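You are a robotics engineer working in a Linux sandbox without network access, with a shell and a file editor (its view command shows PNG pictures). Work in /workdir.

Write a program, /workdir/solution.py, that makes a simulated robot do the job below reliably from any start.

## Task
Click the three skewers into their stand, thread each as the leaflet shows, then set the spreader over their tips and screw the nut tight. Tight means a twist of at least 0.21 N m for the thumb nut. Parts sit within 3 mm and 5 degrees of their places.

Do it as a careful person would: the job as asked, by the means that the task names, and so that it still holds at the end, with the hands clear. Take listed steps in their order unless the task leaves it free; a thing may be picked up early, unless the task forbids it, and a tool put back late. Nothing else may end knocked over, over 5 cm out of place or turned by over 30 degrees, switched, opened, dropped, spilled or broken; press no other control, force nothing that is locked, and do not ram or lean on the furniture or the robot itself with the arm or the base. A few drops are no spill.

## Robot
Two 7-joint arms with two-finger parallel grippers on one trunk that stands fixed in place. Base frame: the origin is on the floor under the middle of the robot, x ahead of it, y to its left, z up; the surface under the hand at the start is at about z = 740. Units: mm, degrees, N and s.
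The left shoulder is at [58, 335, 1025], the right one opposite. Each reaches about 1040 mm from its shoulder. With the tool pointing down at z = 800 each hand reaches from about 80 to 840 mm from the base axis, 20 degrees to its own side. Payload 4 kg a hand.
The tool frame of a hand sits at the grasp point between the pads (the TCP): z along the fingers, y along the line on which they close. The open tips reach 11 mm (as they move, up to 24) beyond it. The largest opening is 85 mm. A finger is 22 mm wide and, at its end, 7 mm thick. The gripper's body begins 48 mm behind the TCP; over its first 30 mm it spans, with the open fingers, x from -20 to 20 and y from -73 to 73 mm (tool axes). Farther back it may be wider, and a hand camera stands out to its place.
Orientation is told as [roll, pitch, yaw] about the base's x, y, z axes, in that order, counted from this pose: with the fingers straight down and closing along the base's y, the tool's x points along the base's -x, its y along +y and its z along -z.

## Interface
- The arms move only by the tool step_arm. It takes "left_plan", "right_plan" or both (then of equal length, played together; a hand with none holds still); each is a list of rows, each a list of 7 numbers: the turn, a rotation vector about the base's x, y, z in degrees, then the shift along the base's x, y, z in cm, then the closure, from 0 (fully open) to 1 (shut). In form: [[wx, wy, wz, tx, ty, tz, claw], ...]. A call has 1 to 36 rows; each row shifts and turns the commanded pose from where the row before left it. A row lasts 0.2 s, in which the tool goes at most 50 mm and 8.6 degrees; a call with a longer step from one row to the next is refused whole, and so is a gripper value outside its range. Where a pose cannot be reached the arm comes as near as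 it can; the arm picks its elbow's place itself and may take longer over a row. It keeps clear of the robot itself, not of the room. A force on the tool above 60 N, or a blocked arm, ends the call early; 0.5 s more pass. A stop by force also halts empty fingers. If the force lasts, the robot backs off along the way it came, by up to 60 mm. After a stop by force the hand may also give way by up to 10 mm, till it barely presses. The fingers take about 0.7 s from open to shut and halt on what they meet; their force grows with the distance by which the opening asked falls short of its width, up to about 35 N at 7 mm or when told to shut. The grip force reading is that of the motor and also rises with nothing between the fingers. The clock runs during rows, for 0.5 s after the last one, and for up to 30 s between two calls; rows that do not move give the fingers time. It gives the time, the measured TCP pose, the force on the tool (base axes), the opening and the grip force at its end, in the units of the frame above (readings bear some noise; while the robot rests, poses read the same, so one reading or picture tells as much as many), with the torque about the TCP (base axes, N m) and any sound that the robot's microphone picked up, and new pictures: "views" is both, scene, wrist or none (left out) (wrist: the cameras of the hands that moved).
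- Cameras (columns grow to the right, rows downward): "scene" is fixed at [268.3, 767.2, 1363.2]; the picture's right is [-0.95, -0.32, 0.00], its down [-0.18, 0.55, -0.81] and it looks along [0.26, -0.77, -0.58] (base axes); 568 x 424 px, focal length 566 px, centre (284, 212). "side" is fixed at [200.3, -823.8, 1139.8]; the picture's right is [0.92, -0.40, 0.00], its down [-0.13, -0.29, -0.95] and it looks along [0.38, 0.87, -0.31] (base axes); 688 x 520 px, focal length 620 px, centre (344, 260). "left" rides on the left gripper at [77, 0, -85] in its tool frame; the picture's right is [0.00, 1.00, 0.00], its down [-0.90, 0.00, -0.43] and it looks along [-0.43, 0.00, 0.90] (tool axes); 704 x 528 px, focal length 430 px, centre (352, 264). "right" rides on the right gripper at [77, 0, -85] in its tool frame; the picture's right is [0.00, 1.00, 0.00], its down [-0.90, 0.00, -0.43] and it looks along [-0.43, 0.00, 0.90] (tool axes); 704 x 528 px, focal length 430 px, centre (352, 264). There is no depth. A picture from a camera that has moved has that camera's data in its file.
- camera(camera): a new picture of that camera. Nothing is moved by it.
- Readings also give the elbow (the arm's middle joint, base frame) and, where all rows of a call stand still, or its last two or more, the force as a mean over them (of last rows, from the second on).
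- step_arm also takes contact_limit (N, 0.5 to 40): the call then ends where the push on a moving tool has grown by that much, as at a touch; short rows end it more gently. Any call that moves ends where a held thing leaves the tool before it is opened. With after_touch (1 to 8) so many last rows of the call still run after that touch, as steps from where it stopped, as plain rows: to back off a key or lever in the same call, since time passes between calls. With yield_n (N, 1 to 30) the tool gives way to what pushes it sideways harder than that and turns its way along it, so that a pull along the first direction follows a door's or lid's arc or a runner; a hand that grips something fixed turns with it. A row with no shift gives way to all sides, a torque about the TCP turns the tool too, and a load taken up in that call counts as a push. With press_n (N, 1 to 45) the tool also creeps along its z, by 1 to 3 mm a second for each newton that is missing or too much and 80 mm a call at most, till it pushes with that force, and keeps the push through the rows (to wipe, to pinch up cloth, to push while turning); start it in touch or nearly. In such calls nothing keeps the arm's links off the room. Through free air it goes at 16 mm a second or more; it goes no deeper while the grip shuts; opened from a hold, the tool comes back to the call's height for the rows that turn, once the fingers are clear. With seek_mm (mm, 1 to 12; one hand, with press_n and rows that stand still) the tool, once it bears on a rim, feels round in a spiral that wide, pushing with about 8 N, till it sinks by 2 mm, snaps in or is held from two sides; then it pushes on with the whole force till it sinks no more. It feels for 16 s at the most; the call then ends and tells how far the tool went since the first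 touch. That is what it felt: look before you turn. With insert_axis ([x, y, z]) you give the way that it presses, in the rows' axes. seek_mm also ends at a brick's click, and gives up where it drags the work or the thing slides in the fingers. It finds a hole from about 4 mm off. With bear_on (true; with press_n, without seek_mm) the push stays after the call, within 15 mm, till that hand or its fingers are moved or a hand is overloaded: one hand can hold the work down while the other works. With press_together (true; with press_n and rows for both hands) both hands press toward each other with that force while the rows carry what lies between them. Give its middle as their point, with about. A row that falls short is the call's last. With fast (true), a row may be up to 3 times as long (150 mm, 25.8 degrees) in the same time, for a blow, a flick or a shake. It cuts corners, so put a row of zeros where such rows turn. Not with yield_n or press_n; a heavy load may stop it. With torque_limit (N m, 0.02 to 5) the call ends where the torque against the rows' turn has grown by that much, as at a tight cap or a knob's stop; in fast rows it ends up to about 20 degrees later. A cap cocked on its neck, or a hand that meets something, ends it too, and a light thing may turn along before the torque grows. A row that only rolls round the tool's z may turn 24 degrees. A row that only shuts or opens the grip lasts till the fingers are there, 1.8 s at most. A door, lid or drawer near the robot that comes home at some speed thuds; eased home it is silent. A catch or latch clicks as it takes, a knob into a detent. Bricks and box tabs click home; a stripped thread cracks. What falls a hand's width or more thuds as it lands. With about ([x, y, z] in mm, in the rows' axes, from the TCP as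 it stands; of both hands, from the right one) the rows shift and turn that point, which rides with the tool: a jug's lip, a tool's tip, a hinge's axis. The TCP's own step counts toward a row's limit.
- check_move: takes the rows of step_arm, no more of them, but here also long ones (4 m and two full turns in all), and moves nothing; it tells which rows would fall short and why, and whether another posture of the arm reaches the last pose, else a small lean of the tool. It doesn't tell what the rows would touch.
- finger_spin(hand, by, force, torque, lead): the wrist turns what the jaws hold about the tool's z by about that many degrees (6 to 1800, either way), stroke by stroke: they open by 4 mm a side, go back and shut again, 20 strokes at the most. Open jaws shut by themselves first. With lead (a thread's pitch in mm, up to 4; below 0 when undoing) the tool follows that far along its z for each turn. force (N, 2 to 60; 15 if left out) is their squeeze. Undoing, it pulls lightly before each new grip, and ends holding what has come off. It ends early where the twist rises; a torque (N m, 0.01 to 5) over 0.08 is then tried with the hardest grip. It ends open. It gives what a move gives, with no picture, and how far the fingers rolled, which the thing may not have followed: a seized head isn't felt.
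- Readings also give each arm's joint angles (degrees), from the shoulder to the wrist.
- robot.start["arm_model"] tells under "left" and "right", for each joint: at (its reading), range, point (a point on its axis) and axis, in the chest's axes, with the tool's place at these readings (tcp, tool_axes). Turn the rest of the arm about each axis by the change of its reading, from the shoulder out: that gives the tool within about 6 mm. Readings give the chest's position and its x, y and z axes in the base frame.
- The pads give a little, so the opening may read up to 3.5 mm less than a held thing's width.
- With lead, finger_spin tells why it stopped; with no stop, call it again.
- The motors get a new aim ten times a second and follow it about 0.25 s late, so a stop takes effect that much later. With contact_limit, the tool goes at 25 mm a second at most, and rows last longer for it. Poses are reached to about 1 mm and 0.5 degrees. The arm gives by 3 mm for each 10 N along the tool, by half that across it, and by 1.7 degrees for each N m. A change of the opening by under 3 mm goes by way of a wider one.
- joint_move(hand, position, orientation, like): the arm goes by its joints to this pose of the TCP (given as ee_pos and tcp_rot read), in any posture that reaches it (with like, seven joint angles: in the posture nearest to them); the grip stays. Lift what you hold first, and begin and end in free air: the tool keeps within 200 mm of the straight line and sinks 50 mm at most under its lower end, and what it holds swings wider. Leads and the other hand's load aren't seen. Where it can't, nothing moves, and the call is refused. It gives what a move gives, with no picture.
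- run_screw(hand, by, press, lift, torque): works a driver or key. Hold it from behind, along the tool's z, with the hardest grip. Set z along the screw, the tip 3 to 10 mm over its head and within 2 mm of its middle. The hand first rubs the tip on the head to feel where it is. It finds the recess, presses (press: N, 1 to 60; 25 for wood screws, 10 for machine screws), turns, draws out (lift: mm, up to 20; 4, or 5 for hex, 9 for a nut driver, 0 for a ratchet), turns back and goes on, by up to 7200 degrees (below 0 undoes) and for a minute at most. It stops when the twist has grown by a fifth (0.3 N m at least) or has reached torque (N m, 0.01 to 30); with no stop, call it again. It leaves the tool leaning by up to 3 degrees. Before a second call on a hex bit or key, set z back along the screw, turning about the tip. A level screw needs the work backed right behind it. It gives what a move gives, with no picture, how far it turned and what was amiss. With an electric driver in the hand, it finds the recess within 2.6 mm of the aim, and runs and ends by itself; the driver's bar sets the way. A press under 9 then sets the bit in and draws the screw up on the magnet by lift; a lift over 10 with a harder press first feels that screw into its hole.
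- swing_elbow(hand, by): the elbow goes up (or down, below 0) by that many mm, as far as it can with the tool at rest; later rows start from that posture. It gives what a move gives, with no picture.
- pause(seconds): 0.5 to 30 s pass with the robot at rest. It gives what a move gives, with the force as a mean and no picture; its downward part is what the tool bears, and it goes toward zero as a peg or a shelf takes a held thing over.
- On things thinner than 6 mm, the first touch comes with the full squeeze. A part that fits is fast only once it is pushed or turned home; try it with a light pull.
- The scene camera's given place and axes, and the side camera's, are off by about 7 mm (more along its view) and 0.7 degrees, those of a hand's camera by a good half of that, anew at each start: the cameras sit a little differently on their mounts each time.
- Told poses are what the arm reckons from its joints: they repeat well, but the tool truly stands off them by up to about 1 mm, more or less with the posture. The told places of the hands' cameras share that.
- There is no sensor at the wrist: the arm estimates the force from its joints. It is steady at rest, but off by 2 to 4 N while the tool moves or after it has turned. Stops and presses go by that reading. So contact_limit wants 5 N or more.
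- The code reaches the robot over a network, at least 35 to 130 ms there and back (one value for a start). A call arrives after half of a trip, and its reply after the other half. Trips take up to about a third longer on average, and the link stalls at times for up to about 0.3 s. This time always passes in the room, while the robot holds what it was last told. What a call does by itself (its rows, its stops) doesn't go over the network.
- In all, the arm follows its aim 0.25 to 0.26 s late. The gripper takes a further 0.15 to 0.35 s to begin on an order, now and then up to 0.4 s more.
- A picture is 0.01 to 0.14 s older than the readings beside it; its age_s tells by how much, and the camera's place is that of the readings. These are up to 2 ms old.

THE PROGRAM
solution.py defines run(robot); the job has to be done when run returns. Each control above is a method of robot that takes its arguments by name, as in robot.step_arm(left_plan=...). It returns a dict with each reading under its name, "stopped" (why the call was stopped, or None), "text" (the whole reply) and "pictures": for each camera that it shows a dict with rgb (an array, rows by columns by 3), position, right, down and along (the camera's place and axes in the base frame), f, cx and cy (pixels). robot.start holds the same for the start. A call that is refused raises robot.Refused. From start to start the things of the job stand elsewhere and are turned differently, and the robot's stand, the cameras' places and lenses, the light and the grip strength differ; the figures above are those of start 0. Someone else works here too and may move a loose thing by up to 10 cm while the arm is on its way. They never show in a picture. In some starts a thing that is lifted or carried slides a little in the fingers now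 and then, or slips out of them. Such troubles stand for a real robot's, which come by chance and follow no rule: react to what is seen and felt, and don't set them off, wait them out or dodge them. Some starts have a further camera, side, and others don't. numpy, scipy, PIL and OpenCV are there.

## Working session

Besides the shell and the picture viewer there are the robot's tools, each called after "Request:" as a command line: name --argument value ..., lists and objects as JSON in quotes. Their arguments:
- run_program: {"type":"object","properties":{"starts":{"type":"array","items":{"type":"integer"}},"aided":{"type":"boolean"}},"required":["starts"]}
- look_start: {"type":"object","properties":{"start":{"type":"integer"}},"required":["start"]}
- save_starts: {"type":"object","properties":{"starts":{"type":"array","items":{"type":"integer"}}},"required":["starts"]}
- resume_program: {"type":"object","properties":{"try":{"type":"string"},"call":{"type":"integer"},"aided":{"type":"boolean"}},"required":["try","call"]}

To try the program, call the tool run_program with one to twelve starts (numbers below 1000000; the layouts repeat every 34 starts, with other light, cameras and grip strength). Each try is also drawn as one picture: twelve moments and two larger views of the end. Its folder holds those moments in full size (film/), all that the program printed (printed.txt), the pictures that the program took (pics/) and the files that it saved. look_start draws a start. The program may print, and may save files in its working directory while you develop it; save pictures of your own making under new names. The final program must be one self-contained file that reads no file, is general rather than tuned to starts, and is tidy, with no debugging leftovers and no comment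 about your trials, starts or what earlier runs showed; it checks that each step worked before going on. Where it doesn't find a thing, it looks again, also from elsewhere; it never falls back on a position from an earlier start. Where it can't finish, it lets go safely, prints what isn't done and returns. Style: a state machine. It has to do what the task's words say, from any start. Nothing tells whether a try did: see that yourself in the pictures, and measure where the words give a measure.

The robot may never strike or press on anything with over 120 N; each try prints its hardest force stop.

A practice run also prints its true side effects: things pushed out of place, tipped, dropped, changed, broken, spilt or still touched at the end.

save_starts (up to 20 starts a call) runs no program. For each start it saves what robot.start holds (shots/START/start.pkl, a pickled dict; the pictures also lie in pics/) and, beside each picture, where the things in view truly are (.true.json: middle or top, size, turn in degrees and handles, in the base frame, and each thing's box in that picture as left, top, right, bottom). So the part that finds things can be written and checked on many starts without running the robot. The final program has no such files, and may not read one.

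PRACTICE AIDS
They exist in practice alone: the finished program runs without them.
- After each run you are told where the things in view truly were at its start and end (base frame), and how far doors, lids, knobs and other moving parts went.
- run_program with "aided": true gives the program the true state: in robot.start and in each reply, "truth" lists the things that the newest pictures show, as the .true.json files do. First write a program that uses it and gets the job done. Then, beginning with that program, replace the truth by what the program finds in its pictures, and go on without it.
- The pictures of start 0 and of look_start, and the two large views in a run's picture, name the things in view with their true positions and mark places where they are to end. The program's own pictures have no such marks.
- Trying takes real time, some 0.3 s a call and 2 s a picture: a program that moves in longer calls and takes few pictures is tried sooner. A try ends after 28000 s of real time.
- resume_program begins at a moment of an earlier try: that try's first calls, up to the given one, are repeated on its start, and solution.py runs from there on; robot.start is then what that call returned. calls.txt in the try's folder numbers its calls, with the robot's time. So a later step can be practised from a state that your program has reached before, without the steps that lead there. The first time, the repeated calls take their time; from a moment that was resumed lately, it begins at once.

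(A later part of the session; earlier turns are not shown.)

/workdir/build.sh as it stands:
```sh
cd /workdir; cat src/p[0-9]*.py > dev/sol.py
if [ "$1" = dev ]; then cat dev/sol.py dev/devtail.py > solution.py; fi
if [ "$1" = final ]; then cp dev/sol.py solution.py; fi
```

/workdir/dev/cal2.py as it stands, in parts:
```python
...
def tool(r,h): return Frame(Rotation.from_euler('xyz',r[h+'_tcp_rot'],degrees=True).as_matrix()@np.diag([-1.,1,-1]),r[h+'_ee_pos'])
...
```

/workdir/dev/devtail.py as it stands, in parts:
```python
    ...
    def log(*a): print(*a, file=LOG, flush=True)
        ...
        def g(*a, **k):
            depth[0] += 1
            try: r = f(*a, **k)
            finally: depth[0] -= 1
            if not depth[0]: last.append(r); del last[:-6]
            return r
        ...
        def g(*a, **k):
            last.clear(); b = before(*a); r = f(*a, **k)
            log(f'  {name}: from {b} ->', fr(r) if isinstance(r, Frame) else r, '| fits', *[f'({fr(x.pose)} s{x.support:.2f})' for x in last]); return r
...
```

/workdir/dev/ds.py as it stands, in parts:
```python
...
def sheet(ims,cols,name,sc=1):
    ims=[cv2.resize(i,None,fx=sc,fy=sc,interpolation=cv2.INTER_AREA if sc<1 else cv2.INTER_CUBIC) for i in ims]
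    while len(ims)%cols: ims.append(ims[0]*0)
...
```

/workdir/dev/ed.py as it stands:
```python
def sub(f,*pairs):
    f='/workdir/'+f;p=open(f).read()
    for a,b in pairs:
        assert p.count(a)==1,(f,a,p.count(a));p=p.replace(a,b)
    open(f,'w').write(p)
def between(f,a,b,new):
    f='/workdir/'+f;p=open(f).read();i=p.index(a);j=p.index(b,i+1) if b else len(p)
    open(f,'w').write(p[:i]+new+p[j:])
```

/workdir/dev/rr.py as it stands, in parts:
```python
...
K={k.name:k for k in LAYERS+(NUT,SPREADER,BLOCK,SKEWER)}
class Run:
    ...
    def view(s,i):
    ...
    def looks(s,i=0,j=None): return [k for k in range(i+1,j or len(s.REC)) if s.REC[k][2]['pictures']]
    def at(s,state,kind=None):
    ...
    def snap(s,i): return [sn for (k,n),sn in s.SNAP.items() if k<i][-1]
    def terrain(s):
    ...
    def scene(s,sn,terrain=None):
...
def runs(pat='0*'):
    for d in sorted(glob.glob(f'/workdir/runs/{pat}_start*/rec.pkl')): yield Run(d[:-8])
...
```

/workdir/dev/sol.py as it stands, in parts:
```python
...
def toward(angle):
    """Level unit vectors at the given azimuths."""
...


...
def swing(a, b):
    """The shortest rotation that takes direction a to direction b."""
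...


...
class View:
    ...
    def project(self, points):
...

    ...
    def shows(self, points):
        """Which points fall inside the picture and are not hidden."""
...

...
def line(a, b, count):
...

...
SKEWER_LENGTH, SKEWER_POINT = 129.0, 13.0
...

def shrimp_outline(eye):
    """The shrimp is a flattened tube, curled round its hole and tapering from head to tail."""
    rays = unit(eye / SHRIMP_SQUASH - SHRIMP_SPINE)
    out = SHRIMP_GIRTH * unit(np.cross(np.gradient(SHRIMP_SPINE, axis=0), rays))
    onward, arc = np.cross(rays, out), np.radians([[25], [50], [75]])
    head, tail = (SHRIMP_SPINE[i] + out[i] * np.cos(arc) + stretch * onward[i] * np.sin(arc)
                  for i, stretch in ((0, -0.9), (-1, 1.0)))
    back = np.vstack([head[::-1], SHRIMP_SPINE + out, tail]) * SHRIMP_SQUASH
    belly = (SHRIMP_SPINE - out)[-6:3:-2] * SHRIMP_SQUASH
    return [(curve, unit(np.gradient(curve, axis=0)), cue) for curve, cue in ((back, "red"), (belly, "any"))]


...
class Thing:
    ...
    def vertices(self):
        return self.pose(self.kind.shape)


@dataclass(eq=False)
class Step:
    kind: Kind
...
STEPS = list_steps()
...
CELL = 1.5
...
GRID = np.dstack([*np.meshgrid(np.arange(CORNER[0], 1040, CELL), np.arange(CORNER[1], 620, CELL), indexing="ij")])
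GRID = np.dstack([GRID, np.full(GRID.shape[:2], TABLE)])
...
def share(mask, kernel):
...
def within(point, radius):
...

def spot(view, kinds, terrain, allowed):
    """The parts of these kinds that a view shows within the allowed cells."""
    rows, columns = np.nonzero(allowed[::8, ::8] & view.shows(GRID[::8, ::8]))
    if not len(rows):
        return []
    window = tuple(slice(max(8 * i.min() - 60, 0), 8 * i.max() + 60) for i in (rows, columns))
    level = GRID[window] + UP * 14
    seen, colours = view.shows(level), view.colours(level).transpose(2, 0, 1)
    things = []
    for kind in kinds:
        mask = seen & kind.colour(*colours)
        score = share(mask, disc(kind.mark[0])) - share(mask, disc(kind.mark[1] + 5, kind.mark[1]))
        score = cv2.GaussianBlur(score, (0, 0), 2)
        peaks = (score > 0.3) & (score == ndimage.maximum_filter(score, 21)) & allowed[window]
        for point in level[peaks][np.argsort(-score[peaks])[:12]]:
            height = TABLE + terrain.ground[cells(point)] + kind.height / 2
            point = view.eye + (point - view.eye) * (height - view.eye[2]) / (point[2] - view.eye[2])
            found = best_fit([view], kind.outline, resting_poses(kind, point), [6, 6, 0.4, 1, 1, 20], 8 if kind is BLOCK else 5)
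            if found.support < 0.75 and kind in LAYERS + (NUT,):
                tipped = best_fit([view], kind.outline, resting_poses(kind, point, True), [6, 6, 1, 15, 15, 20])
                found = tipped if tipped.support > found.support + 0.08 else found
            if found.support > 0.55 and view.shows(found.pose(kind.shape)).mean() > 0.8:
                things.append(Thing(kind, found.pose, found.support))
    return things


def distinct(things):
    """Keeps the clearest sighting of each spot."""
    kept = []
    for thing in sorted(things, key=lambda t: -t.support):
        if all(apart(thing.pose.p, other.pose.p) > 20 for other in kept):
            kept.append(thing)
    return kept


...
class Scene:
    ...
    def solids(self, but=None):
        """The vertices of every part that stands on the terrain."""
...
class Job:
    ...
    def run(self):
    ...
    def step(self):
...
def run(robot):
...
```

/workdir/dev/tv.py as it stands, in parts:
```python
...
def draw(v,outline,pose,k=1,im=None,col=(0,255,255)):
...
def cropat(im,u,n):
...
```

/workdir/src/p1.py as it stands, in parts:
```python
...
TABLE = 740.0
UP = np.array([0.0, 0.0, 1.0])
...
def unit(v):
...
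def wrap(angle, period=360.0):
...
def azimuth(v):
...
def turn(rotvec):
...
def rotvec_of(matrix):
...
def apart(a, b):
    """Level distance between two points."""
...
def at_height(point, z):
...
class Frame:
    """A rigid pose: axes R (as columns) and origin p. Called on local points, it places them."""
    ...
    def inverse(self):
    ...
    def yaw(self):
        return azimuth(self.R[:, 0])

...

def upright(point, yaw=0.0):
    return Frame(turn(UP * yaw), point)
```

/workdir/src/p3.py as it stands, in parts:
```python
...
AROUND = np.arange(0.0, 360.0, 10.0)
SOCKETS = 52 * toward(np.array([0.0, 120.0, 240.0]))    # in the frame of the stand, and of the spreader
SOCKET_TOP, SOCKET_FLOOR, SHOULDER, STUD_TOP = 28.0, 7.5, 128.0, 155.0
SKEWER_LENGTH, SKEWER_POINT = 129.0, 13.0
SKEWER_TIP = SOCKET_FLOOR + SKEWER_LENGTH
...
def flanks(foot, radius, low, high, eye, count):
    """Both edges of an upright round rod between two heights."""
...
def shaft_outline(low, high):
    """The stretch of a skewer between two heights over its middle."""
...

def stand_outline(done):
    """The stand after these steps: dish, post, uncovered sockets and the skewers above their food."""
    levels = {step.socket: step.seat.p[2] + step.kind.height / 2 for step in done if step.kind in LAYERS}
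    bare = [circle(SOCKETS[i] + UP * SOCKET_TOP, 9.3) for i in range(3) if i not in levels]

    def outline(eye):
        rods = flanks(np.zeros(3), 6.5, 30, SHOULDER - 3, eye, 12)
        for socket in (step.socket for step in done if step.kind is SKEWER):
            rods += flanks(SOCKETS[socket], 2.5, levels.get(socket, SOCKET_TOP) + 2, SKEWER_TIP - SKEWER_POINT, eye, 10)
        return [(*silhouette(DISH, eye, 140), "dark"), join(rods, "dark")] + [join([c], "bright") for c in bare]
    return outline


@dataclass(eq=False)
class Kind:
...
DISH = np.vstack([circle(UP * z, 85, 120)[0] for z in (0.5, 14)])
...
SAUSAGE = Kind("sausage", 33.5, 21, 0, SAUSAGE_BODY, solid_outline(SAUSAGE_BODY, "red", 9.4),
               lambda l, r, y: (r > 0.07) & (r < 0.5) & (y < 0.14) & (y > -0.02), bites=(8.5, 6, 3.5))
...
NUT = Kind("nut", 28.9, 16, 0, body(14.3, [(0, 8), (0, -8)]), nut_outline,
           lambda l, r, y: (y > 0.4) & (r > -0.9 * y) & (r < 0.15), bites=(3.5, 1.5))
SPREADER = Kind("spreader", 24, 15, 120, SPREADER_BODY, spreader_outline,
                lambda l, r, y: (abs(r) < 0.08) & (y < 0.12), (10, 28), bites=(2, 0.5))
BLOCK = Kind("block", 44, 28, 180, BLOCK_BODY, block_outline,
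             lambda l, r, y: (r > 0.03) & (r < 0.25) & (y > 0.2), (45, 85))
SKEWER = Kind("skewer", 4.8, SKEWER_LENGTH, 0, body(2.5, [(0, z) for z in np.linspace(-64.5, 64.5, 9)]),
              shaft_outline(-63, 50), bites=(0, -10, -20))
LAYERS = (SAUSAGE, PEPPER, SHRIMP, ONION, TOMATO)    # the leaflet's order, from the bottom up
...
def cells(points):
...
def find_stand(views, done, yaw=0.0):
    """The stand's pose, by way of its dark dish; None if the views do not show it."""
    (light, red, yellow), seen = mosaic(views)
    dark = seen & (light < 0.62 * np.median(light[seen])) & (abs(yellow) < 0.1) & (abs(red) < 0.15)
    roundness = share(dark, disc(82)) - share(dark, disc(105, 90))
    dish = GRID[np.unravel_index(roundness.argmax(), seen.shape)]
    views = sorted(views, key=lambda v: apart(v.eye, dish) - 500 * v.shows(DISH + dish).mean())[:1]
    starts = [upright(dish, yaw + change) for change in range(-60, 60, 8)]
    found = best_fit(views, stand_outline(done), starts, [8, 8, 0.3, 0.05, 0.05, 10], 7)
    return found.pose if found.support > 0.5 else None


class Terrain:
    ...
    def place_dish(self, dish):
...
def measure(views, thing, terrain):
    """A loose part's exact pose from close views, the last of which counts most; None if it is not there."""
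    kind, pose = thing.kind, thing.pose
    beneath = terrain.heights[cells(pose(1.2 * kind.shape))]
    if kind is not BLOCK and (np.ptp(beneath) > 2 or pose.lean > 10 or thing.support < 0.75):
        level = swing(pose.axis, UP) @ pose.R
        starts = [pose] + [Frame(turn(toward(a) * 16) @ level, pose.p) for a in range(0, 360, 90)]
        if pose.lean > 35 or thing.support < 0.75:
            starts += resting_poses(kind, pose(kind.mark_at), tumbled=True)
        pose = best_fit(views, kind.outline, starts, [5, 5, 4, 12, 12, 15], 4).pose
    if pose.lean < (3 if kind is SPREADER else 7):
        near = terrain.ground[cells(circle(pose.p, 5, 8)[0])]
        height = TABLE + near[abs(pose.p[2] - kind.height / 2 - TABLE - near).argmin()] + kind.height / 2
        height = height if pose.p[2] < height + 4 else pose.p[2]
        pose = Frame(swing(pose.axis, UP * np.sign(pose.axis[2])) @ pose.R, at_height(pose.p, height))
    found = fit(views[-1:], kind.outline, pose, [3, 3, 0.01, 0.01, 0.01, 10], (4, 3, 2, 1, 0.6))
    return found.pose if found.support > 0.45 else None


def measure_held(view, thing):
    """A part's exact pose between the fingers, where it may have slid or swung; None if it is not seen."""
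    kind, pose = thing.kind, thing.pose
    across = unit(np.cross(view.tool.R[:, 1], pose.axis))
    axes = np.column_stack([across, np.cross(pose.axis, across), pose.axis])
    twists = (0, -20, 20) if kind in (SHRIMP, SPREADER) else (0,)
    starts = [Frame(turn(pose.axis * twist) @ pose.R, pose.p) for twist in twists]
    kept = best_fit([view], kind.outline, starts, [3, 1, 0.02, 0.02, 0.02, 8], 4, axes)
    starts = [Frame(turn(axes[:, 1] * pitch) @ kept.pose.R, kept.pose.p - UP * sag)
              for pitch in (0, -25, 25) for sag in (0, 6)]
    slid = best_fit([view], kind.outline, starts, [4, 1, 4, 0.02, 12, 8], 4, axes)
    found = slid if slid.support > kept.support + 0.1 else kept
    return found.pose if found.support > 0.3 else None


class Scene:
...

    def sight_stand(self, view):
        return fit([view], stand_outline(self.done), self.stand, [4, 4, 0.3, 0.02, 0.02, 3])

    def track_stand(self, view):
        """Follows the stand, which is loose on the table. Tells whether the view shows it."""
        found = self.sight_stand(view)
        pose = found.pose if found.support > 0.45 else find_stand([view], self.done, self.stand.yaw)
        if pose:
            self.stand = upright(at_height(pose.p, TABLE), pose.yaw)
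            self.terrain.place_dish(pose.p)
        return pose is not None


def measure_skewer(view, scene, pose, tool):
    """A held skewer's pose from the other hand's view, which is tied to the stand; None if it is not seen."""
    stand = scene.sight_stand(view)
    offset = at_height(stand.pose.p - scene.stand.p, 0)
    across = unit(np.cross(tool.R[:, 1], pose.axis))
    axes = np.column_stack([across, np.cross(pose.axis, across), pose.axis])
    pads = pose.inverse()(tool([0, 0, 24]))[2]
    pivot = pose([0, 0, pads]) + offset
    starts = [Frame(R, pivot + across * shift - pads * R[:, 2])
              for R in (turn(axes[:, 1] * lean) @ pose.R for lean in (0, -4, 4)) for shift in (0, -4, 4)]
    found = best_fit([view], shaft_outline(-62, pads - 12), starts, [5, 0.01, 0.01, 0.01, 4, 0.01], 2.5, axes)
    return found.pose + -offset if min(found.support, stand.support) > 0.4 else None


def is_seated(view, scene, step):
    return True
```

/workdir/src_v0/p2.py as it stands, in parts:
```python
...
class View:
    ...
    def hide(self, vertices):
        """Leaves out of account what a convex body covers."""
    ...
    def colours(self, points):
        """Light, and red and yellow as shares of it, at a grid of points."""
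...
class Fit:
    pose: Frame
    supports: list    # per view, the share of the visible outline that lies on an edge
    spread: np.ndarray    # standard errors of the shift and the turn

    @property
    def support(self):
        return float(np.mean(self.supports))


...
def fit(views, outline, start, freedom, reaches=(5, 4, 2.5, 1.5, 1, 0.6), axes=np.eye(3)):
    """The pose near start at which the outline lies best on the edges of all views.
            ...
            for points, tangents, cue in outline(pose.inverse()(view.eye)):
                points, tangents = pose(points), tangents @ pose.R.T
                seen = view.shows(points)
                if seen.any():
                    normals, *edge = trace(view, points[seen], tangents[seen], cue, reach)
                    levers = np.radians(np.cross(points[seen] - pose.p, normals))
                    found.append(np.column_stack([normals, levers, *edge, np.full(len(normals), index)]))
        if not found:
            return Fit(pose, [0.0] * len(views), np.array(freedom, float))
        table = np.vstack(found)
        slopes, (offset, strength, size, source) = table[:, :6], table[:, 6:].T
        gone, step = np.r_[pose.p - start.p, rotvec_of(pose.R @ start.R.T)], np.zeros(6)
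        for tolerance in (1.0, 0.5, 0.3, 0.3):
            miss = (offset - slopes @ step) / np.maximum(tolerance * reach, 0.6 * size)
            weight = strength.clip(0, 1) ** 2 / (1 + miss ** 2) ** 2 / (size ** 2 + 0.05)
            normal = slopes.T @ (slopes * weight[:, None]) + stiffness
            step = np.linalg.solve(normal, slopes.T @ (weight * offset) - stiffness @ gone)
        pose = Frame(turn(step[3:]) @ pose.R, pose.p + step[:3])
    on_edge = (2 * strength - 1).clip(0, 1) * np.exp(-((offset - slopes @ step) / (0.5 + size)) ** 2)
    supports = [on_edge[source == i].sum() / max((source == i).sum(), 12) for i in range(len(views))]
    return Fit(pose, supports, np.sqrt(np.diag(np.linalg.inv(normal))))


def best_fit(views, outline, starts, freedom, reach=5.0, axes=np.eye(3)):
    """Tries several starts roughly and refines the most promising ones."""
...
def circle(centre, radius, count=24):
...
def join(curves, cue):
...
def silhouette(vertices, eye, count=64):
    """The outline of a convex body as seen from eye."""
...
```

View /workdir/view/a.png

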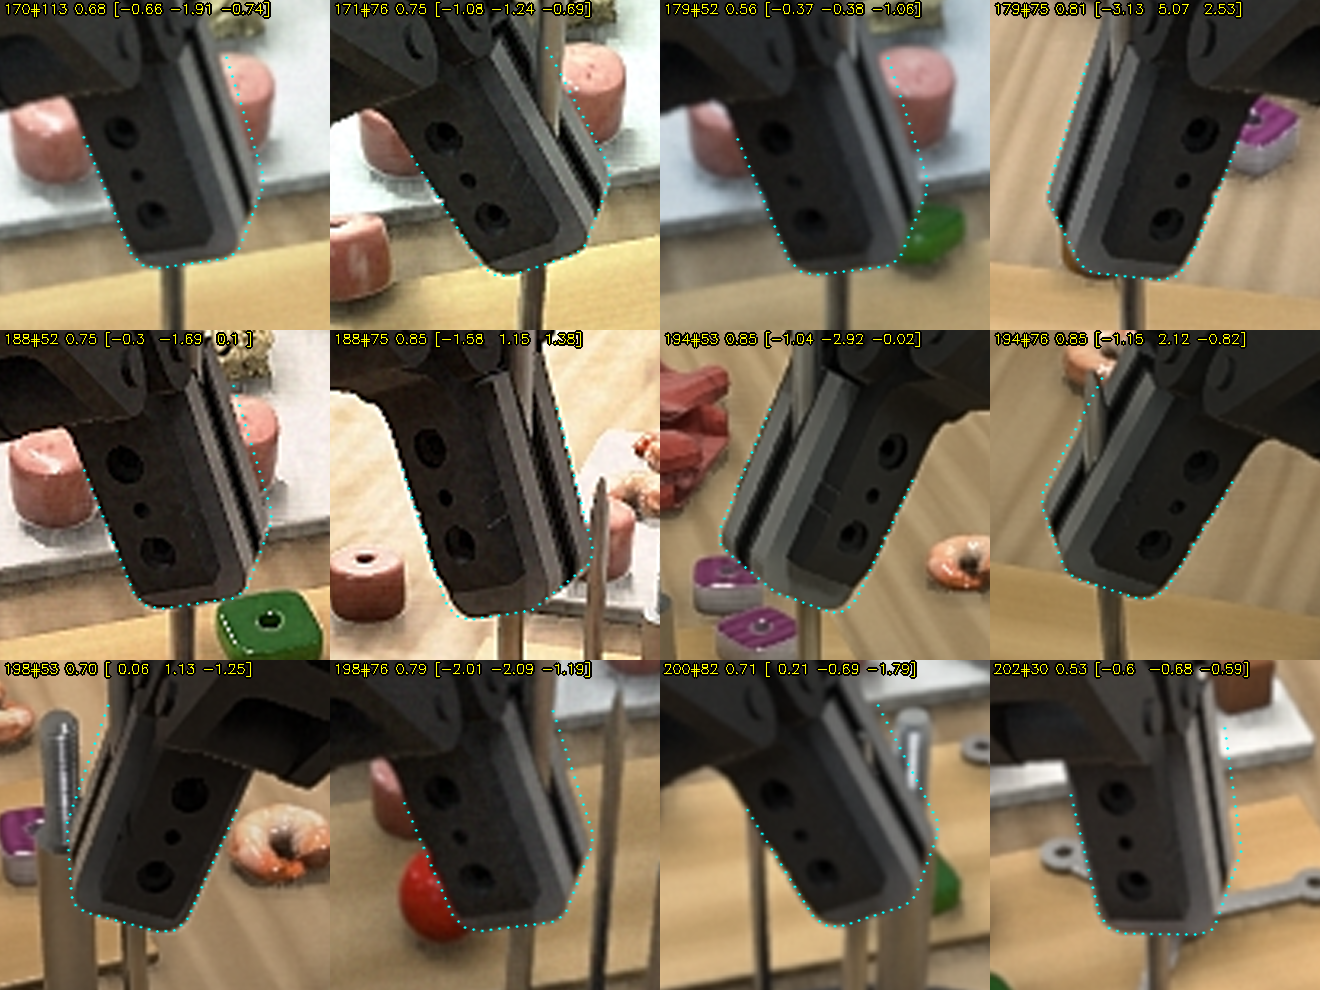

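```bash
cd /workdir/dev && cp -r ../src ../src_v1 && python - <<'E'
from ed import *
sub('src/p1.py',('''def upright(point, yaw=0.0):
    return Frame(turn(UP * yaw), point)
''','''def upright(point, yaw=0.0):
    return Frame(turn(UP * yaw), point)


def turn_between(a, b):
    return float(np.linalg.norm(rotvec_of(a.R @ b.R.T)))


def axes_about(z, y):
    """Axes with z along the one direction and y as near as can be to the other."""
    x = unit(np.cross(y, z))
    return np.column_stack([x, np.cross(z, x), z])
'''),
("return azimuth(self.R[:, 0])","return wrap(azimuth(self.R[:, 1]) - 90)"))
sub('src/p2.py',('''    supports: list    # per view, the share of the visible outline that lies on an edge
    spread: np.ndarray    # standard errors of the shift and the turn

    @property
    def support(self):
        return float(np.mean(self.supports))
''','''    support: float    # the share of the visible outline that lies on an edge
'''),
("return Fit(pose, [0.0] * len(views), np.array(freedom, float))","return Fit(pose, 0.0)"),
('''    supports = [on_edge[source == i].sum() / max((source == i).sum(), 12) for i in range(len(views))]
    return Fit(pose, supports, np.sqrt(np.diag(np.linalg.inv(normal))))''',
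'''    return Fit(pose, np.mean([on_edge[source == i].sum() / max((source == i).sum(), 12) for i in range(len(views))]))'''))
between('src/p3.py','def stand_outline','@dataclass','''def stand_outline(done, dressed=False):
    """The stand after these steps: dish, post, bare sockets and skewers; if dressed, the topmost parts too."""
    tops = {step.socket: step for step in done if step.kind is not SKEWER}
    bare = [join([circle(SOCKETS[i] + UP * SOCKET_TOP, 9.3)], "bright") for i in range(3) if i not in tops]

    def outline(eye):
        rods = flanks(np.zeros(3), 6.5, 30, SHOULDER - 3, eye, 12)
        for i in (step.socket for step in done if step.kind is SKEWER):
            covered = tops[i].seat.p[2] + tops[i].kind.height / 2 if i in tops else SOCKET_TOP
            rods += flanks(SOCKETS[i], 2.5, covered + 2, SKEWER_TIP - SKEWER_POINT, eye, 10)
        parts = [(top.seat(points), tangents @ top.seat.R.T, cue) for top in tops.values() if dressed
                 for points, tangents, cue in top.kind.outline(top.seat.inverse()(eye))]
        return [(*silhouette(DISH, eye, 140), "dark"), join(rods, "dark")] + bare + parts
    return outline


''')
sub('src/p3.py',("best_fit(views, stand_outline(done), starts","best_fit(views, stand_outline(done, dressed=True), starts"),
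('''    beneath = terrain.heights[cells(pose(1.2 * kind.shape))]
    if kind is not BLOCK and (np.ptp(beneath) > 2 or''','''    uneven = np.ptp(terrain.heights[cells(pose(1.2 * kind.shape))]) > 2
    if kind is not BLOCK and (uneven or'''),
("    if pose.lean < (3 if kind is SPREADER else 7):","    if pose.lean < (3 if kind in (SPREADER, NUT) else 7 if uneven or kind is not SAUSAGE else 15):"),
('''    across = unit(np.cross(view.tool.R[:, 1], pose.axis))
    axes = np.column_stack([across, np.cross(pose.axis, across), pose.axis])
    twists''','''    axes = axes_about(pose.axis, view.tool.R[:, 1])
    twists'''),
("kept.support + 0.1 else kept\n    return found.pose if found.support > 0.3","kept.support + 0.07 else kept\n    return found.pose if found.support > 0.45"))
between('src/p3.py','    def sight_stand',None,'''    def sight_stand(self, view):
        """The stand's pose as a view shows it, or None. It is loose on the table and may have moved."""
        old = self.stand
        rough = fit([view], stand_outline(self.done, dressed=True), old, [4, 4, 0.3, 0.02, 0.02, 3])
        pose = rough.pose if rough.support > 0.5 else find_stand([view], self.done, old.yaw)
        if not pose:
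            return None
        yaw = old.yaw if abs(wrap(pose.yaw - old.yaw)) < 2.5 and len(self.done) > 3 else pose.yaw
        fine = fit([view], stand_outline(self.done), upright(pose.p, yaw), [2, 2, 0.3, 0.02, 0.02, 0.02], (1.5, 1, 0.6))
        return upright(at_height(fine.pose.p, TABLE), yaw)

    def track_stand(self, view):
        pose = self.sight_stand(view)
        if pose:
            self.stand = pose
            self.terrain.place_dish(pose.p)
        return pose is not None


def measure_skewer(view, scene, pose, tool):
    """A held skewer's pose from the other hand's view, which is tied to the stand; None if it is not seen."""
    stand = scene.sight_stand(view)
    if not stand:
        return None
    offset, axes = stand.p - scene.stand.p, axes_about(pose.axis, tool.R[:, 1])
    pads = pose.inverse()(tool([0, 0, 24]))[2]
    pivot = pose([0, 0, pads]) + offset
    starts = [Frame(R, pivot + axes[:, 0] * shift - pads * R[:, 2])
              for R in (turn(axes[:, 1] * lean) @ pose.R for lean in (0, -4, 4, -9, 9)) for shift in (0, -4, 4)]
    found = best_fit([view], shaft_outline(-62, pads - 14), starts, [5, 0.01, 0.01, 0.01, 4, 0.01], 2.5, axes)
    return found.pose + -offset if found.support > 0.45 else None


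def find_seated(view, scene, step):
    """The pose, in the stand's frame, of a step's part if the view shows it in its place; else None."""
    kind, stand = step.kind, scene.sight_stand(view) or scene.stand
    seat = stand @ step.seat
    yaws = np.arange(0, kind.period, 30) if kind in LAYERS and kind.period else [0]
    found = best_fit([view], kind.outline, [upright(seat.p, seat.yaw + yaw) for yaw in yaws], [1.5, 1.5, 2, 1, 1, 15], 3)
    if kind in LAYERS:
        top = found.pose(circle(UP * (kind.height / 2 - 1), 9.5, 36)[0])
        seen = found.support > 0.45 and kind.colour(*view.colours(top[None]).T).mean() > 0.05
    else:
        seen = found.support > 0.6
    return stand.inverse() @ found.pose if seen and apart(found.pose.p, seat.p) < 5 else None
''')
E
sh ../build.sh; cat > t26.py <<'E'
from dset import *
for r in runs(sys.argv[1]):
    st=None;o=[]
    for i,sn in r.at('align'):
        v=r.view(i+1);sc=r.scene(sn);sc.stand=st or sc.stand
        v.hide((v.tool@Frame(*sn['hold']).inverse())(K[sn['load']].shape))
        f=fit([v],stand_outline(sc.done,True),sc.stand,[4,4,.3,.02,.02,3]);st=sc.sight_stand(v);o.append([f.pose.yaw,f.support,*st.p[:2],st.yaw])
    o=np.array(o);print(r.name,o.min(0),o.max(0))
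E
python t26.py 009
```

```text
170 [ -0.1    0.86 579.84  49.7   -0.1 ] [  0.09   0.95 581.68  51.84   0.09]
171 [ -0.17   0.88 629.96  48.46  -0.17] [  0.08   0.93 631.95  50.9    0.08]
179 [ -1.22   0.52 573.85 -48.11  -1.04] [  0.61   0.99 576.14 -46.45  -0.91]
188 [ -0.97   0.57 579.72  48.33  -0.2 ] [  0.84   0.94 581.65  50.42   0.22]
194 [  -0.64    0.6   629.28 -102.25   -0.28] [  1.89   0.92 631.39 -98.58   0.04]
198 [-31.97   0.52 542.6    1.42 -30.96] [-29.36   0.96 544.89   3.53 -30.83]
200 [ -0.34   0.59 629.2   -1.28  -0.  ] [  1.51   0.97 631.19   0.92   0.19]
202 [  0.21   0.55 583.74  95.15   0.21] [  1.45   0.92 585.36  96.45   0.46]
```

```bash
cd /workdir/dev && cat > t26.py <<'E'
from dset import *
rng=np.random.default_rng(0);E=collections.defaultdict(list)
for r in runs(sys.argv[1]):
    st=None;o=[];done=[];ch=dict((sn['n'],i) for i,sn in r.at('check'));seen=set()
    for i,sn in r.at('align'):
        n=sn['n']
        if n in seen: continue
        seen.add(n);v=r.view(i+1);sc=r.scene(sn);sc.stand=st or sc.stand;sc.done=done
        v.hide((v.tool@Frame(*sn['hold']).inverse())(K[sn['load']].shape))
        f=fit([v],stand_outline(sc.done,True),sc.stand,[4,4,.3,.02,.02,3]);st=sc.sight_stand(v)
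        N=[fit([v],stand_outline(sc.done,True),upright(st.p+d*toward(rng.uniform(0,360)),st.yaw+y),[4,4,.3,.02,.02,3]) for d,y in((10,0),(25,5),(0,12),(0,30))]
        sc.stand=upright(st.p+40*toward(rng.uniform(0,360)),st.yaw+17);g=sc.sight_stand(v)
        E[n].append([f.support]+[x.support*(apart(x.pose.p,st.p)>2 or abs(x.pose.yaw-st.yaw)>2.5) for x in N]+([apart(g.p,st.p),abs(g.yaw-st.yaw)] if g else [99,99]))
        sc.stand=st
        if n in ch:
            s=STEPS[n];p=find_seated(r.view(r.looks(ch[n])[n<3]),sc,s);done=done+[Step(s.kind,upright(s.seat.p,p.yaw),s.socket)]
for n in E: print(n,np.min(E[n],0)[:1],np.max(E[n],0)[1:])
E
python t26.py 009
```

```text
Traceback (most recent call last):
  File "/workdir/dev/t26.py", line 16, in <module>
    s=STEPS[n];p=find_seated(r.view(r.looks(ch[n])[n<3]),sc,s);done=done+[Step(s.kind,upright(s.seat.p,p.yaw),s.socket)]
                                                                                                       ^^^^^
AttributeError: 'NoneType' object has no attribute 'yaw'
```

```bash
cd /workdir/dev && sed -i "s/;done=done+\[Step(s.kind,upright(s.seat.p,p.yaw),s.socket)\]/;done=done+[Step(s.kind,upright(s.seat.p,(p or s.seat).yaw),s.socket)];p or print('not seated',r.name,n)/" t26.py; python t26.py 009
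```

```text
not seated 194 1
0 [0.91] [ 0.47  0.16  0.75  0.7  99.   99.  ]
1 [0.86] [ 0.32  0.12  0.67  0.6  99.   99.  ]
2 [0.85] [0.39 0.17 0.6  0.57 0.04 0.04]
3 [0.71] [ 0.58  0.12  0.72  0.6  99.   99.  ]
4 [0.78] [ 0.33  0.21  0.55  0.51 99.   99.  ]
5 [0.75] [0.22 0.16 0.51 0.46 0.04 0.57]
6 [0.74] [0.41 0.22 0.61 0.58 0.04 0.43]
7 [0.69] [ 0.33  0.19  0.47  0.45 99.   99.  ]
8 [0.59] [ 0.25  0.22  0.49  0.49 99.   99.  ]
9 [0.69] [ 0.36  0.14  0.61  0.43 99.   99.  ]
10 [0.61] [ 0.31  0.19  0.46  0.39 99.   99.  ]
11 [0.64] [ 0.42  0.22  0.49  0.44 99.   99.  ]
12 [0.7] [0.48 0.24 0.7  0.63 0.19 4.25]
13 [0.56] [ 0.47  0.26  0.7   0.58 99.   99.  ]
14 [0.56] [0.31 0.26 0.47 0.49 0.05 1.16]
15 [0.59] [ 0.43  0.26  0.53  0.59 99.   99.  ]
16 [0.53] [ 0.41  0.27  0.49  0.49 99.   99.  ]
17 [0.54] [ 0.33  0.2   0.47  0.42 99.   99.  ]
18 [0.82] [ 0.65  0.22  0.79  0.54 99.   99.  ]
19 [0.56] [ 0.34  0.29  0.45  0.44 99.   99.  ]
```

```bash
cd /workdir/dev && python - <<'E'
from ed import *
sub('src/p3.py',('''        rough = fit([view], stand_outline(self.done, dressed=True), old, [4, 4, 0.3, 0.02, 0.02, 3])
        pose = rough.pose if rough.support > 0.5 else''','''        starts = [upright(old.p, old.yaw + change) for change in (0, -10, 10)] + [old + 10 * toward(a) for a in AROUND[::6]]
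        rough = best_fit([view], stand_outline(self.done, dressed=True), starts, [4, 4, 0.3, 0.02, 0.02, 3])
        pose = rough.pose if rough.support > 0.42 else'''))
E
sh ../build.sh; python - <<'E'
from dset import *
r=Run(194);i,sn=r.at('check')[1];v=r.view(r.looks(i)[1]);sc=r.scene(sn);st=sc.sight_stand(v);print(st.p,st.yaw,sc.stand.p)
for o in (SKEWER.outline,shaft_outline(-42,50)):
    f=best_fit([v],o,[st@STEPS[1].seat],[1.5,1.5,2,1,1,15],3);print(f.support,f.pose.p-st(STEPS[1].seat.p),f.pose.lean)
k=3.5;ims=[cropat(draw(v,o,f.pose,k),(v.project(f.pose.p)+.5)*k,520)]
r=Run(171)
for j in (0,):
    v=r.view(72);p=v.frame([ (1066-704-352)/430*300,(960-528-264)/430*300,300]);ims.append(cropat(cv2.resize(v.rgb,None,fx=2.6,fy=2.6,interpolation=cv2.INTER_CUBIC),v.project(p)*2.6,520))
sheet(ims,2,'a')
E
```

```text
[631.32 -96.13 740.  ] -0.021473778364821783 [ 629.25 -100.52  740.  ]
0.8109003919845678 [ 0.35 -0.32 -0.  ] 0.2346954570103179
0.9070901954275921 [ 0.33 -0.35 -0.  ] 0.2265642859756838
```

View /workdir/view/a.png

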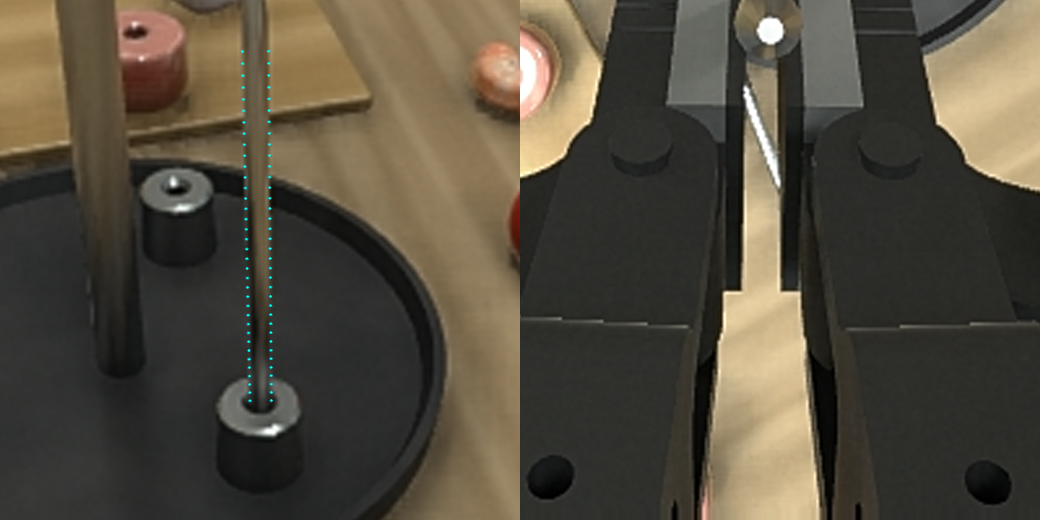

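```bash
cd /workdir/dev && python - <<'E'
from ed import *
sub('src/p3.py',('''def shrimp_outline(eye):''','''def ends_outline(eye):
    """A skewer's point and its blunt foot."""
    side, end = unit(np.cross(UP, eye)), SKEWER_LENGTH / 2
    corners = (((1.6, end - 6), (0.8, end), (-0.8, end), (-1.6, end - 6)),
               ((-2.5, 6 - end), (-2.5, -end), (2.5, -end), (2.5, 6 - end)))
    return [join([line(*(x * side + z * UP for x, z in pair), 8) for run in corners for pair in zip(run, run[1:])], "any")]


def shrimp_outline(eye):'''),
('''def spot(view, kinds, terrain, allowed):
    """The parts of these kinds that a view shows within the allowed cells."""
    rows, columns = np.nonzero(allowed[::8, ::8] & view.shows(GRID[::8, ::8]))
    if not len(rows):
        return []
    window = tuple(slice(max(8 * i.min() - 60, 0), 8 * i.max() + 60) for i in (rows, columns))
    level''','''def window_of(view, allowed):
    """The part of the grid round the allowed cells that a view shows."""
    inside = np.nonzero(allowed[::8, ::8] & view.shows(GRID[::8, ::8]))
    return tuple(slice(max(8 * min(i, default=0) - 60, 0), 8 * max(i, default=0) + 60) for i in inside)


def spot(view, kinds, terrain, allowed):
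    """The parts of these kinds that a view shows within the allowed cells."""
    window = window_of(view, allowed)
    level'''),
('''def distinct(things):
    """Keeps the clearest sighting of each spot."""
    kept = []
    for thing in sorted(things, key=lambda t: -t.support):
        if all(apart(thing.pose.p, other.pose.p) > 20 for other in kept):
''','''def spot_fallen_skewers(view, allowed):
    """Skewers that lie about: thin grey lines that differ from the ground on both of their sides."""
    window = window_of(view, allowed)
    level = GRID[window] + UP * 8
    light, red, yellow = view.colours(level).transpose(2, 0, 1)
    grey = view.shows(level) * ((0.18 - np.maximum(abs(yellow), abs(red))) / 0.06).clip(0, 1)
    tone = np.dstack([np.log(light + 20) / 0.25, red / 0.2, yellow / 0.1])
    scores = []
    for angle in range(0, 180, 2):
        step = np.rint(6 / CELL * toward(angle + 90)[:2]).astype(int)
        a, b = (tone - np.roll(tone, way * step, (0, 1)) for way in (1, -1))
        ends = np.rint(45 + np.outer((1, -1), 62 / CELL * toward(angle)[1::-1])).astype(int)
        scores.append(share(grey * (a * b).sum(2).clip(0, 1), cv2.line(np.zeros((91, 91)), *ends, 1)))
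    score, angles = np.max(scores, 0), 2 * np.argmax(scores, 0)
    peaks = (score > 0.6) & (score == ndimage.maximum_filter(score, 41)) & allowed[window]
    return [Thing(SKEWER, Frame(swing(UP, toward(angle)), point), support)
            for point, angle, support in zip(level[peaks], angles[peaks], score[peaks])]


def distinct(things):
    """Keeps the clearest sighting of each spot."""
    kept = []
    for thing in sorted(things, key=lambda t: -t.support):
        if not any(thing.overlaps(other) for other in kept):
'''),
('''        return self.pose(self.kind.shape)
''','''        return self.pose(self.kind.shape)

    def overlaps(self, other):
        return (self.kind is SKEWER) == (other.kind is SKEWER) and apart(self.pose.p, other.pose.p) < 20
'''))
E
sh ../build.sh; cat > t27.py <<'E'
from dset import *
import re
src=open('sol.py').read();i=src.index('def spot_fallen');exec(src[i:src.index('def distinct')].replace('score > 0.6','score > 0.4'))
for r,L in ((Run(171),range(14,20)),(Run(171),range(25,37)),(Run(188),range(6))):
    ter=r.terrain()
    for j in L:
        i=r.looks()[j];v=r.view(i);sc=r.scene(r.snap(max(i,20)),ter)
        for p in sc.solids(): v.hide(p)
        t0=time.time();T=spot_fallen_skewers(v,within(sc.stand.p,400));print(v.tag,'%.1f'%(time.time()-t0),*[f'{np.int32(t.pose.p[:2])}{azimuth(t.pose.axis):.0f} {t.support:.2f}'+'F'*int(ter.foreign[cells(t.pose.p)]) for t in T])
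E
python t27.py
```

```text
171#49 1.3 [537 122]170 0.98 [544  65]62 0.42
171#51 2.0 [540 122]170 1.00 [541 122]170 1.00 [543 122]170 1.00 [544 121]170 1.00 [544 122]170 1.00 [586 304]0 0.65F [616 -29]2 0.47 [618 -29]2 0.47 [619 -29]2 0.47 [621 -29]2 0.47 [622 -29]2 0.47 [624 -29]2 0.47 [625 -29]2 0.47 [627 -29]2 0.47 [628 -29]2 0.47 [664 -23]14 0.47 [667 310]0 0.61F [670 -21]14 0.47 [676 -20]14 0.47 [709  55]102 0.45 [712  41]102 0.45
171#53 2.0 [541 122]170 0.98 [621 -33]12 0.46 [634 -30]12 0.46 [651 304]2 0.83F [661 400]178 0.42F [675 -21]12 0.46 [702  17]68 0.43 [742 305]0 0.73F [747 398]0 0.55F [748 398]0 0.55F [844 197]88 0.47F [847 101]96 0.47F [855  47]102 0.46F [877 -14]156 0.43F [880 262]8 0.69F [895 146]174 0.52F [936 -81]90 0.55F
171#56 1.1 [534 125]178 0.96 [535 125]178 0.96 [547  34]116 0.47 [549  31]116 0.47 [550  28]116 0.47 [552  25]116 0.47 [553  22]116 0.47 [576 -12]134 0.47 [577 -14]134 0.47 [579 -15]134 0.47 [580 -17]134 0.47 [582 -18]134 0.47 [583 -20]134 0.47 [585 -21]134 0.47 [586 -23]134 0.47 [588 -24]134 0.47
171#58 1.9 [541 124]178 1.00 [592 -21]158 0.45 [711  16]90 0.43 [711  55]88 0.47 [711  56]88 0.47 [711  58]88 0.47 [711  59]88 0.47 [711  61]88 0.47 [711  62]88 0.47 [711  64]88 0.47 [711  65]88 0.47 [711  67]88 0.47
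171#60 1.9 [558  85]50 0.51 [567 124]2 0.72 [696 100]112 0.46 [699  92]112 0.46 [865  82]48 0.50F [ 901 -149]10 0.54F [934 -14]92 0.56F
171#83 2.1 [537 124]178 0.96 [538 124]178 0.96 [540 124]178 0.96 [619 436]98 1.00F [619 437]98 1.00F [619 439]98 1.00F [621 425]98 1.00F [621 427]98 1.00F [621 428]98 1.00F [622 415]98 1.00F [622 416]98 1.00F [622 418]98 1.00F [624 406]98 1.00F [624 407]98 1.00F [624 409]98 1.00F [625 395]98 1.00F [625 397]98 1.00F [625 398]98 1.00F [627 385]98 1.00F [627 386]98 1.00F [627 388]98 1.00F [711  55]84 0.47 [712  70]84 0.47 [736 308]0 0.46F [801 374]62 0.54F [846  26]90 0.99F [846  28]90 0.99F [846  29]90 0.99F [846  62]90 1.00F [846  64]90 1.00F [846  65]90 1.00F [846  67]90 1.00F [846  68]90 1.00F [846  70]90 1.00F [846  71]90 1.00F [846  73]90 1.00F [846  74]90 1.00F [846  76]90 1.00F [846  77]90 1.00F [846  79]90 1.00F [846  80]90 1.00F [846 115]90 1.00F [846 116]90 1.00F [846 118]90 1.00F [846 119]90 1.00F [846 121]90 1.00F [846 122]90 1.00F [846 124]90 1.00F [846 155]90 1.00F [846 157]90 1.00F [846 158]90 1.00F [846 160]90 1.00F [846 161]90 1.00F [846 163]90 1.00F [846 164]90 1.00F [846 166]90 1.00F [846 167]90 1.00F [846 169]90 1.00F [846 170]90 1.00F [910 109]24 0.62F [918 188]30 0.72F
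171#86 1.2 [532 304]0 0.42 [534 304]0 0.42 [535 122]170 0.99 [535 304]0 0.42 [537 304]0 0.42 [538 304]0 0.42 [540 304]0 0.42F [541 304]0 0.42F [543 304]0 0.42F [544 304]0 0.42F [546  67]64 0.43 [546 304]0 0.42F [547  70]64 0.43 [547 304]0 0.42F [549  73]64 0.43 [549 304]0 0.42F [550  76]64 0.43 [550 304]0 0.42F [552  79]64 0.43 [552 304]0 0.42F [553 304]0 0.42F [555 304]0 0.42F [556 304]0 0.42F [558 304]0 0.42F [559 304]0 0.42F [561 304]0 0.42F [562 304]0 0.42F [564 304]0 0.42F [565 304]0 0.42F [567 304]0 0.42F [568 304]0 0.42F [570 304]0 0.42F [571 304]0 0.42F [573 304]0 0.42F [574 304]0 0.42F [576 304]0 0.42F [577 304]0 0.42F [579 304]0 0.42F [580 304]0 0.42F [582 304]0 0.42F [583 304]0 0.42F [585 304]0 0.42F
171#88 2.1 [540 122]170 1.00 [541 121]170 1.00 [541 122]170 1.00 [543 121]170 1.00 [544 121]170 1.00 [588 304]0 0.65F [616 -29]2 0.48 [618 -29]2 0.48 [619 -29]2 0.48 [621 -29]2 0.48 [622 -29]2 0.48 [624 -29]2 0.48 [625 -29]2 0.48 [627 -29]2 0.48 [628 -29]2 0.48 [669 310]0 0.69F [687 109]118 0.45 [705  74]116 0.45 [706  71]116 0.45 [708  68]116 0.45 [709  65]116 0.45 [711  62]116 0.45 [712  59]116 0.45
171#90 2.3 [541 122]170 0.98 [607 -32]6 0.50 [609 -32]6 0.50 [652 -27]4 0.50 [657 305]0 0.89F [658 305]0 0.89F [660 305]0 0.89F [661 400]178 0.43F [733 311]0 0.66F [745 398]0 0.58F [747 398]0 0.58F [748 398]0 0.58F [750 398]0 0.58F [844 190]90 0.42F [844 191]90 0.42F [844 193]90 0.42F [844 194]90 0.42F [844 196]90 0.42F [844 197]90 0.42F [844 199]90 0.42F [844 200]90 0.42F [844 202]90 0.42F [844 203]90 0.42F [844 205]90 0.42F [844 206]90 0.42F [844 208]90 0.42F [844 209]90 0.42F [844 211]90 0.42F [853  50]100 0.43F [883 148]174 0.54F [885 -17]156 0.44F [898 265]8 0.68F [909 266]8 0.68F [931 -77]84 0.57F
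171#93 1.3 [535 124]178 0.99 [558  10]118 0.50
171#95 2.3 [538 124]178 0.99 [556  76]66 0.46 [580 -14]148 0.45 [709  20]90 0.48 [709  53]88 0.52 [709  55]88 0.52 [709  56]88 0.52 [709  58]88 0.52 [709  59]88 0.52 [709  61]88 0.52 [709  62]88 0.52 [709  64]88 0.52
171#97 2.3 [543 125]178 0.65 [544 125]178 0.65 [546 125]178 0.65 [547 125]178 0.65 [549 125]178 0.65 [622 -33]2 0.42 [696  98]112 0.49 [699  91]112 0.49 [712  56]112 0.48 [874  92]48 0.54F [ 900 -149]10 0.58F [933   4]90 0.55F
171#100 1.6 [538 122]174 0.99 [568 301]0 0.60 [570 301]0 0.60 [571 301]0 0.60 [573 301]0 0.60 [574 301]0 0.60 [576 301]0 0.60 [577 301]0 0.60 [579 301]0 0.60 [580 301]0 0.60 [582 301]0 0.60 [583 301]0 0.60 [585 301]0 0.60
171#102 2.6 [541 122]174 1.00 [550  31]88 0.42 [550  67]64 0.43 [552  70]64 0.43 [600 310]0 0.51F [636 -29]178 0.45 [637 -29]178 0.45 [639 -29]178 0.45 [640 -29]178 0.45 [642 -29]178 0.45 [643 -29]178 0.45 [645 -29]178 0.45 [648 310]178 0.51F [649 310]178 0.51F [651 310]178 0.51F [652 310]178 0.51F [654 310]178 0.51F [685 104]138 0.48 [696   2]68 0.44 [699  10]68 0.44 [702  17]68 0.44 [736 310]0 0.55F
171#104 2.5 [543 122]174 0.71 [550  68]92 0.48 [588 -21]132 0.47 [649 310]0 0.53F [651 310]0 0.53F [652 310]0 0.53F [654 310]0 0.53F [655 310]0 0.53F [657 310]0 0.53F [658 310]0 0.53F [660 310]0 0.53F [661 310]0 0.53F [663 310]0 0.53F [664 310]0 0.53F [666 310]0 0.53F [667 310]0 0.53F [708  68]116 0.42 [709  65]116 0.42 [735 310]0 0.56F [820 346]88 0.41F [844 196]88 0.45F [847 106]96 0.50F [900 287]30 0.89 [913 172]18 0.76F [ 919 -192]154 0.98 [924 -45]84 0.69F [930  40]90 0.66F [936  89]84 0.57F [936 214]84 0.55F
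171#107 1.5 [541 124]174 1.00 [543 124]174 1.00 [544 124]174 1.00 [546 124]174 1.00 [547 124]174 1.00 [549 122]176 1.00
171#109 2.5 [541 122]176 0.98 [550  71]56 0.45 [553  76]56 0.45 [556  80]56 0.45 [700   1]76 0.44 [702   7]76 0.44 [703  13]76 0.44 [705  19]76 0.44 [706  25]76 0.44 [708  31]76 0.44 [709  37]76 0.44 [711  43]76 0.44
188#3 1.4 [472 370]90 0.62 [529 311]0 0.56F [531 311]0 0.56F [532 311]0 0.56F [534 311]0 0.56F [535 311]0 0.56F [537 -21]168 0.43 [537 311]0 0.56F [538 311]0 0.56F [540 311]0 0.56F [583 -32]168 0.43 [597 -35]168 0.43
188#5 2.3 [540 304]0 0.94F [562 -30]2 0.49 [564 -30]2 0.49 [565 -30]2 0.49 [567 -30]2 0.49 [568 -30]2 0.49 [570 -30]2 0.49 [571 -30]2 0.49 [573 -30]2 0.49 [574 -30]2 0.49 [576 -30]2 0.49 [613 400]178 0.43F [660  52]88 0.47 [660  53]88 0.47 [660  55]88 0.47 [660  56]88 0.47 [660  58]88 0.47 [660  59]88 0.47 [660  61]88 0.47 [660  62]88 0.47 [666 311]0 0.68F [693 398]0 0.62F
188#7 2.0 [495  41]72 0.45 [496  46]72 0.45 [498  50]72 0.45 [499  55]72 0.45 [511  89]70 0.45 [546 304]0 0.77F [586 -35]24 0.45 [600 -29]24 0.45 [693 398]0 0.63F [694 398]0 0.63F [696 398]0 0.63F [697 304]0 0.78F [769 388]90 0.80F [769 389]90 0.80F [769 391]90 0.80F [769 392]90 0.80F [769 394]90 0.80F [769 395]90 0.80F [769 397]90 0.80F [769 398]90 0.80F [769 400]90 0.80F [769 401]90 0.80F [802  74]92 0.51F [802  76]92 0.51F [802  77]92 0.51F [802  79]92 0.51F [802  80]92 0.51F [802  82]92 0.51F [802  83]92 0.51F [802  85]92 0.51F [802  86]92 0.51F [802  88]92 0.51F [ 807 -104]108 0.40F [ 808 -108]108 0.40F [ 810 -113]108 0.40F [ 811 -117]108 0.40F [ 813 -122]108 0.40F [ 814 -126]108 0.40F [ 816 -131]108 0.40F [861 268]10 0.83F [871 143]174 0.66F [880 -77]76 0.65F [880  -6]90 0.72F
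188#10 1.2 [502  70]64 0.44 [504  73]64 0.44 [514   2]138 0.51
188#12 1.8 [523 113]62 0.47 [ 540 -176]0 0.43 [636 112]118 0.47 [654  76]116 0.48 [655  73]116 0.48 [657  70]116 0.48 [658  67]116 0.48 [660  64]116 0.48 [661  61]116 0.48
188#14 1.7 [633 118]118 0.47 [ 648 -176]0 0.41 [661  64]118 0.47 [801  67]88 0.51F [802 107]86 0.50F [ 850 -146]12 0.77F [876   4]78 0.59F [876  41]86 0.58F [879 -30]100 0.59F
```

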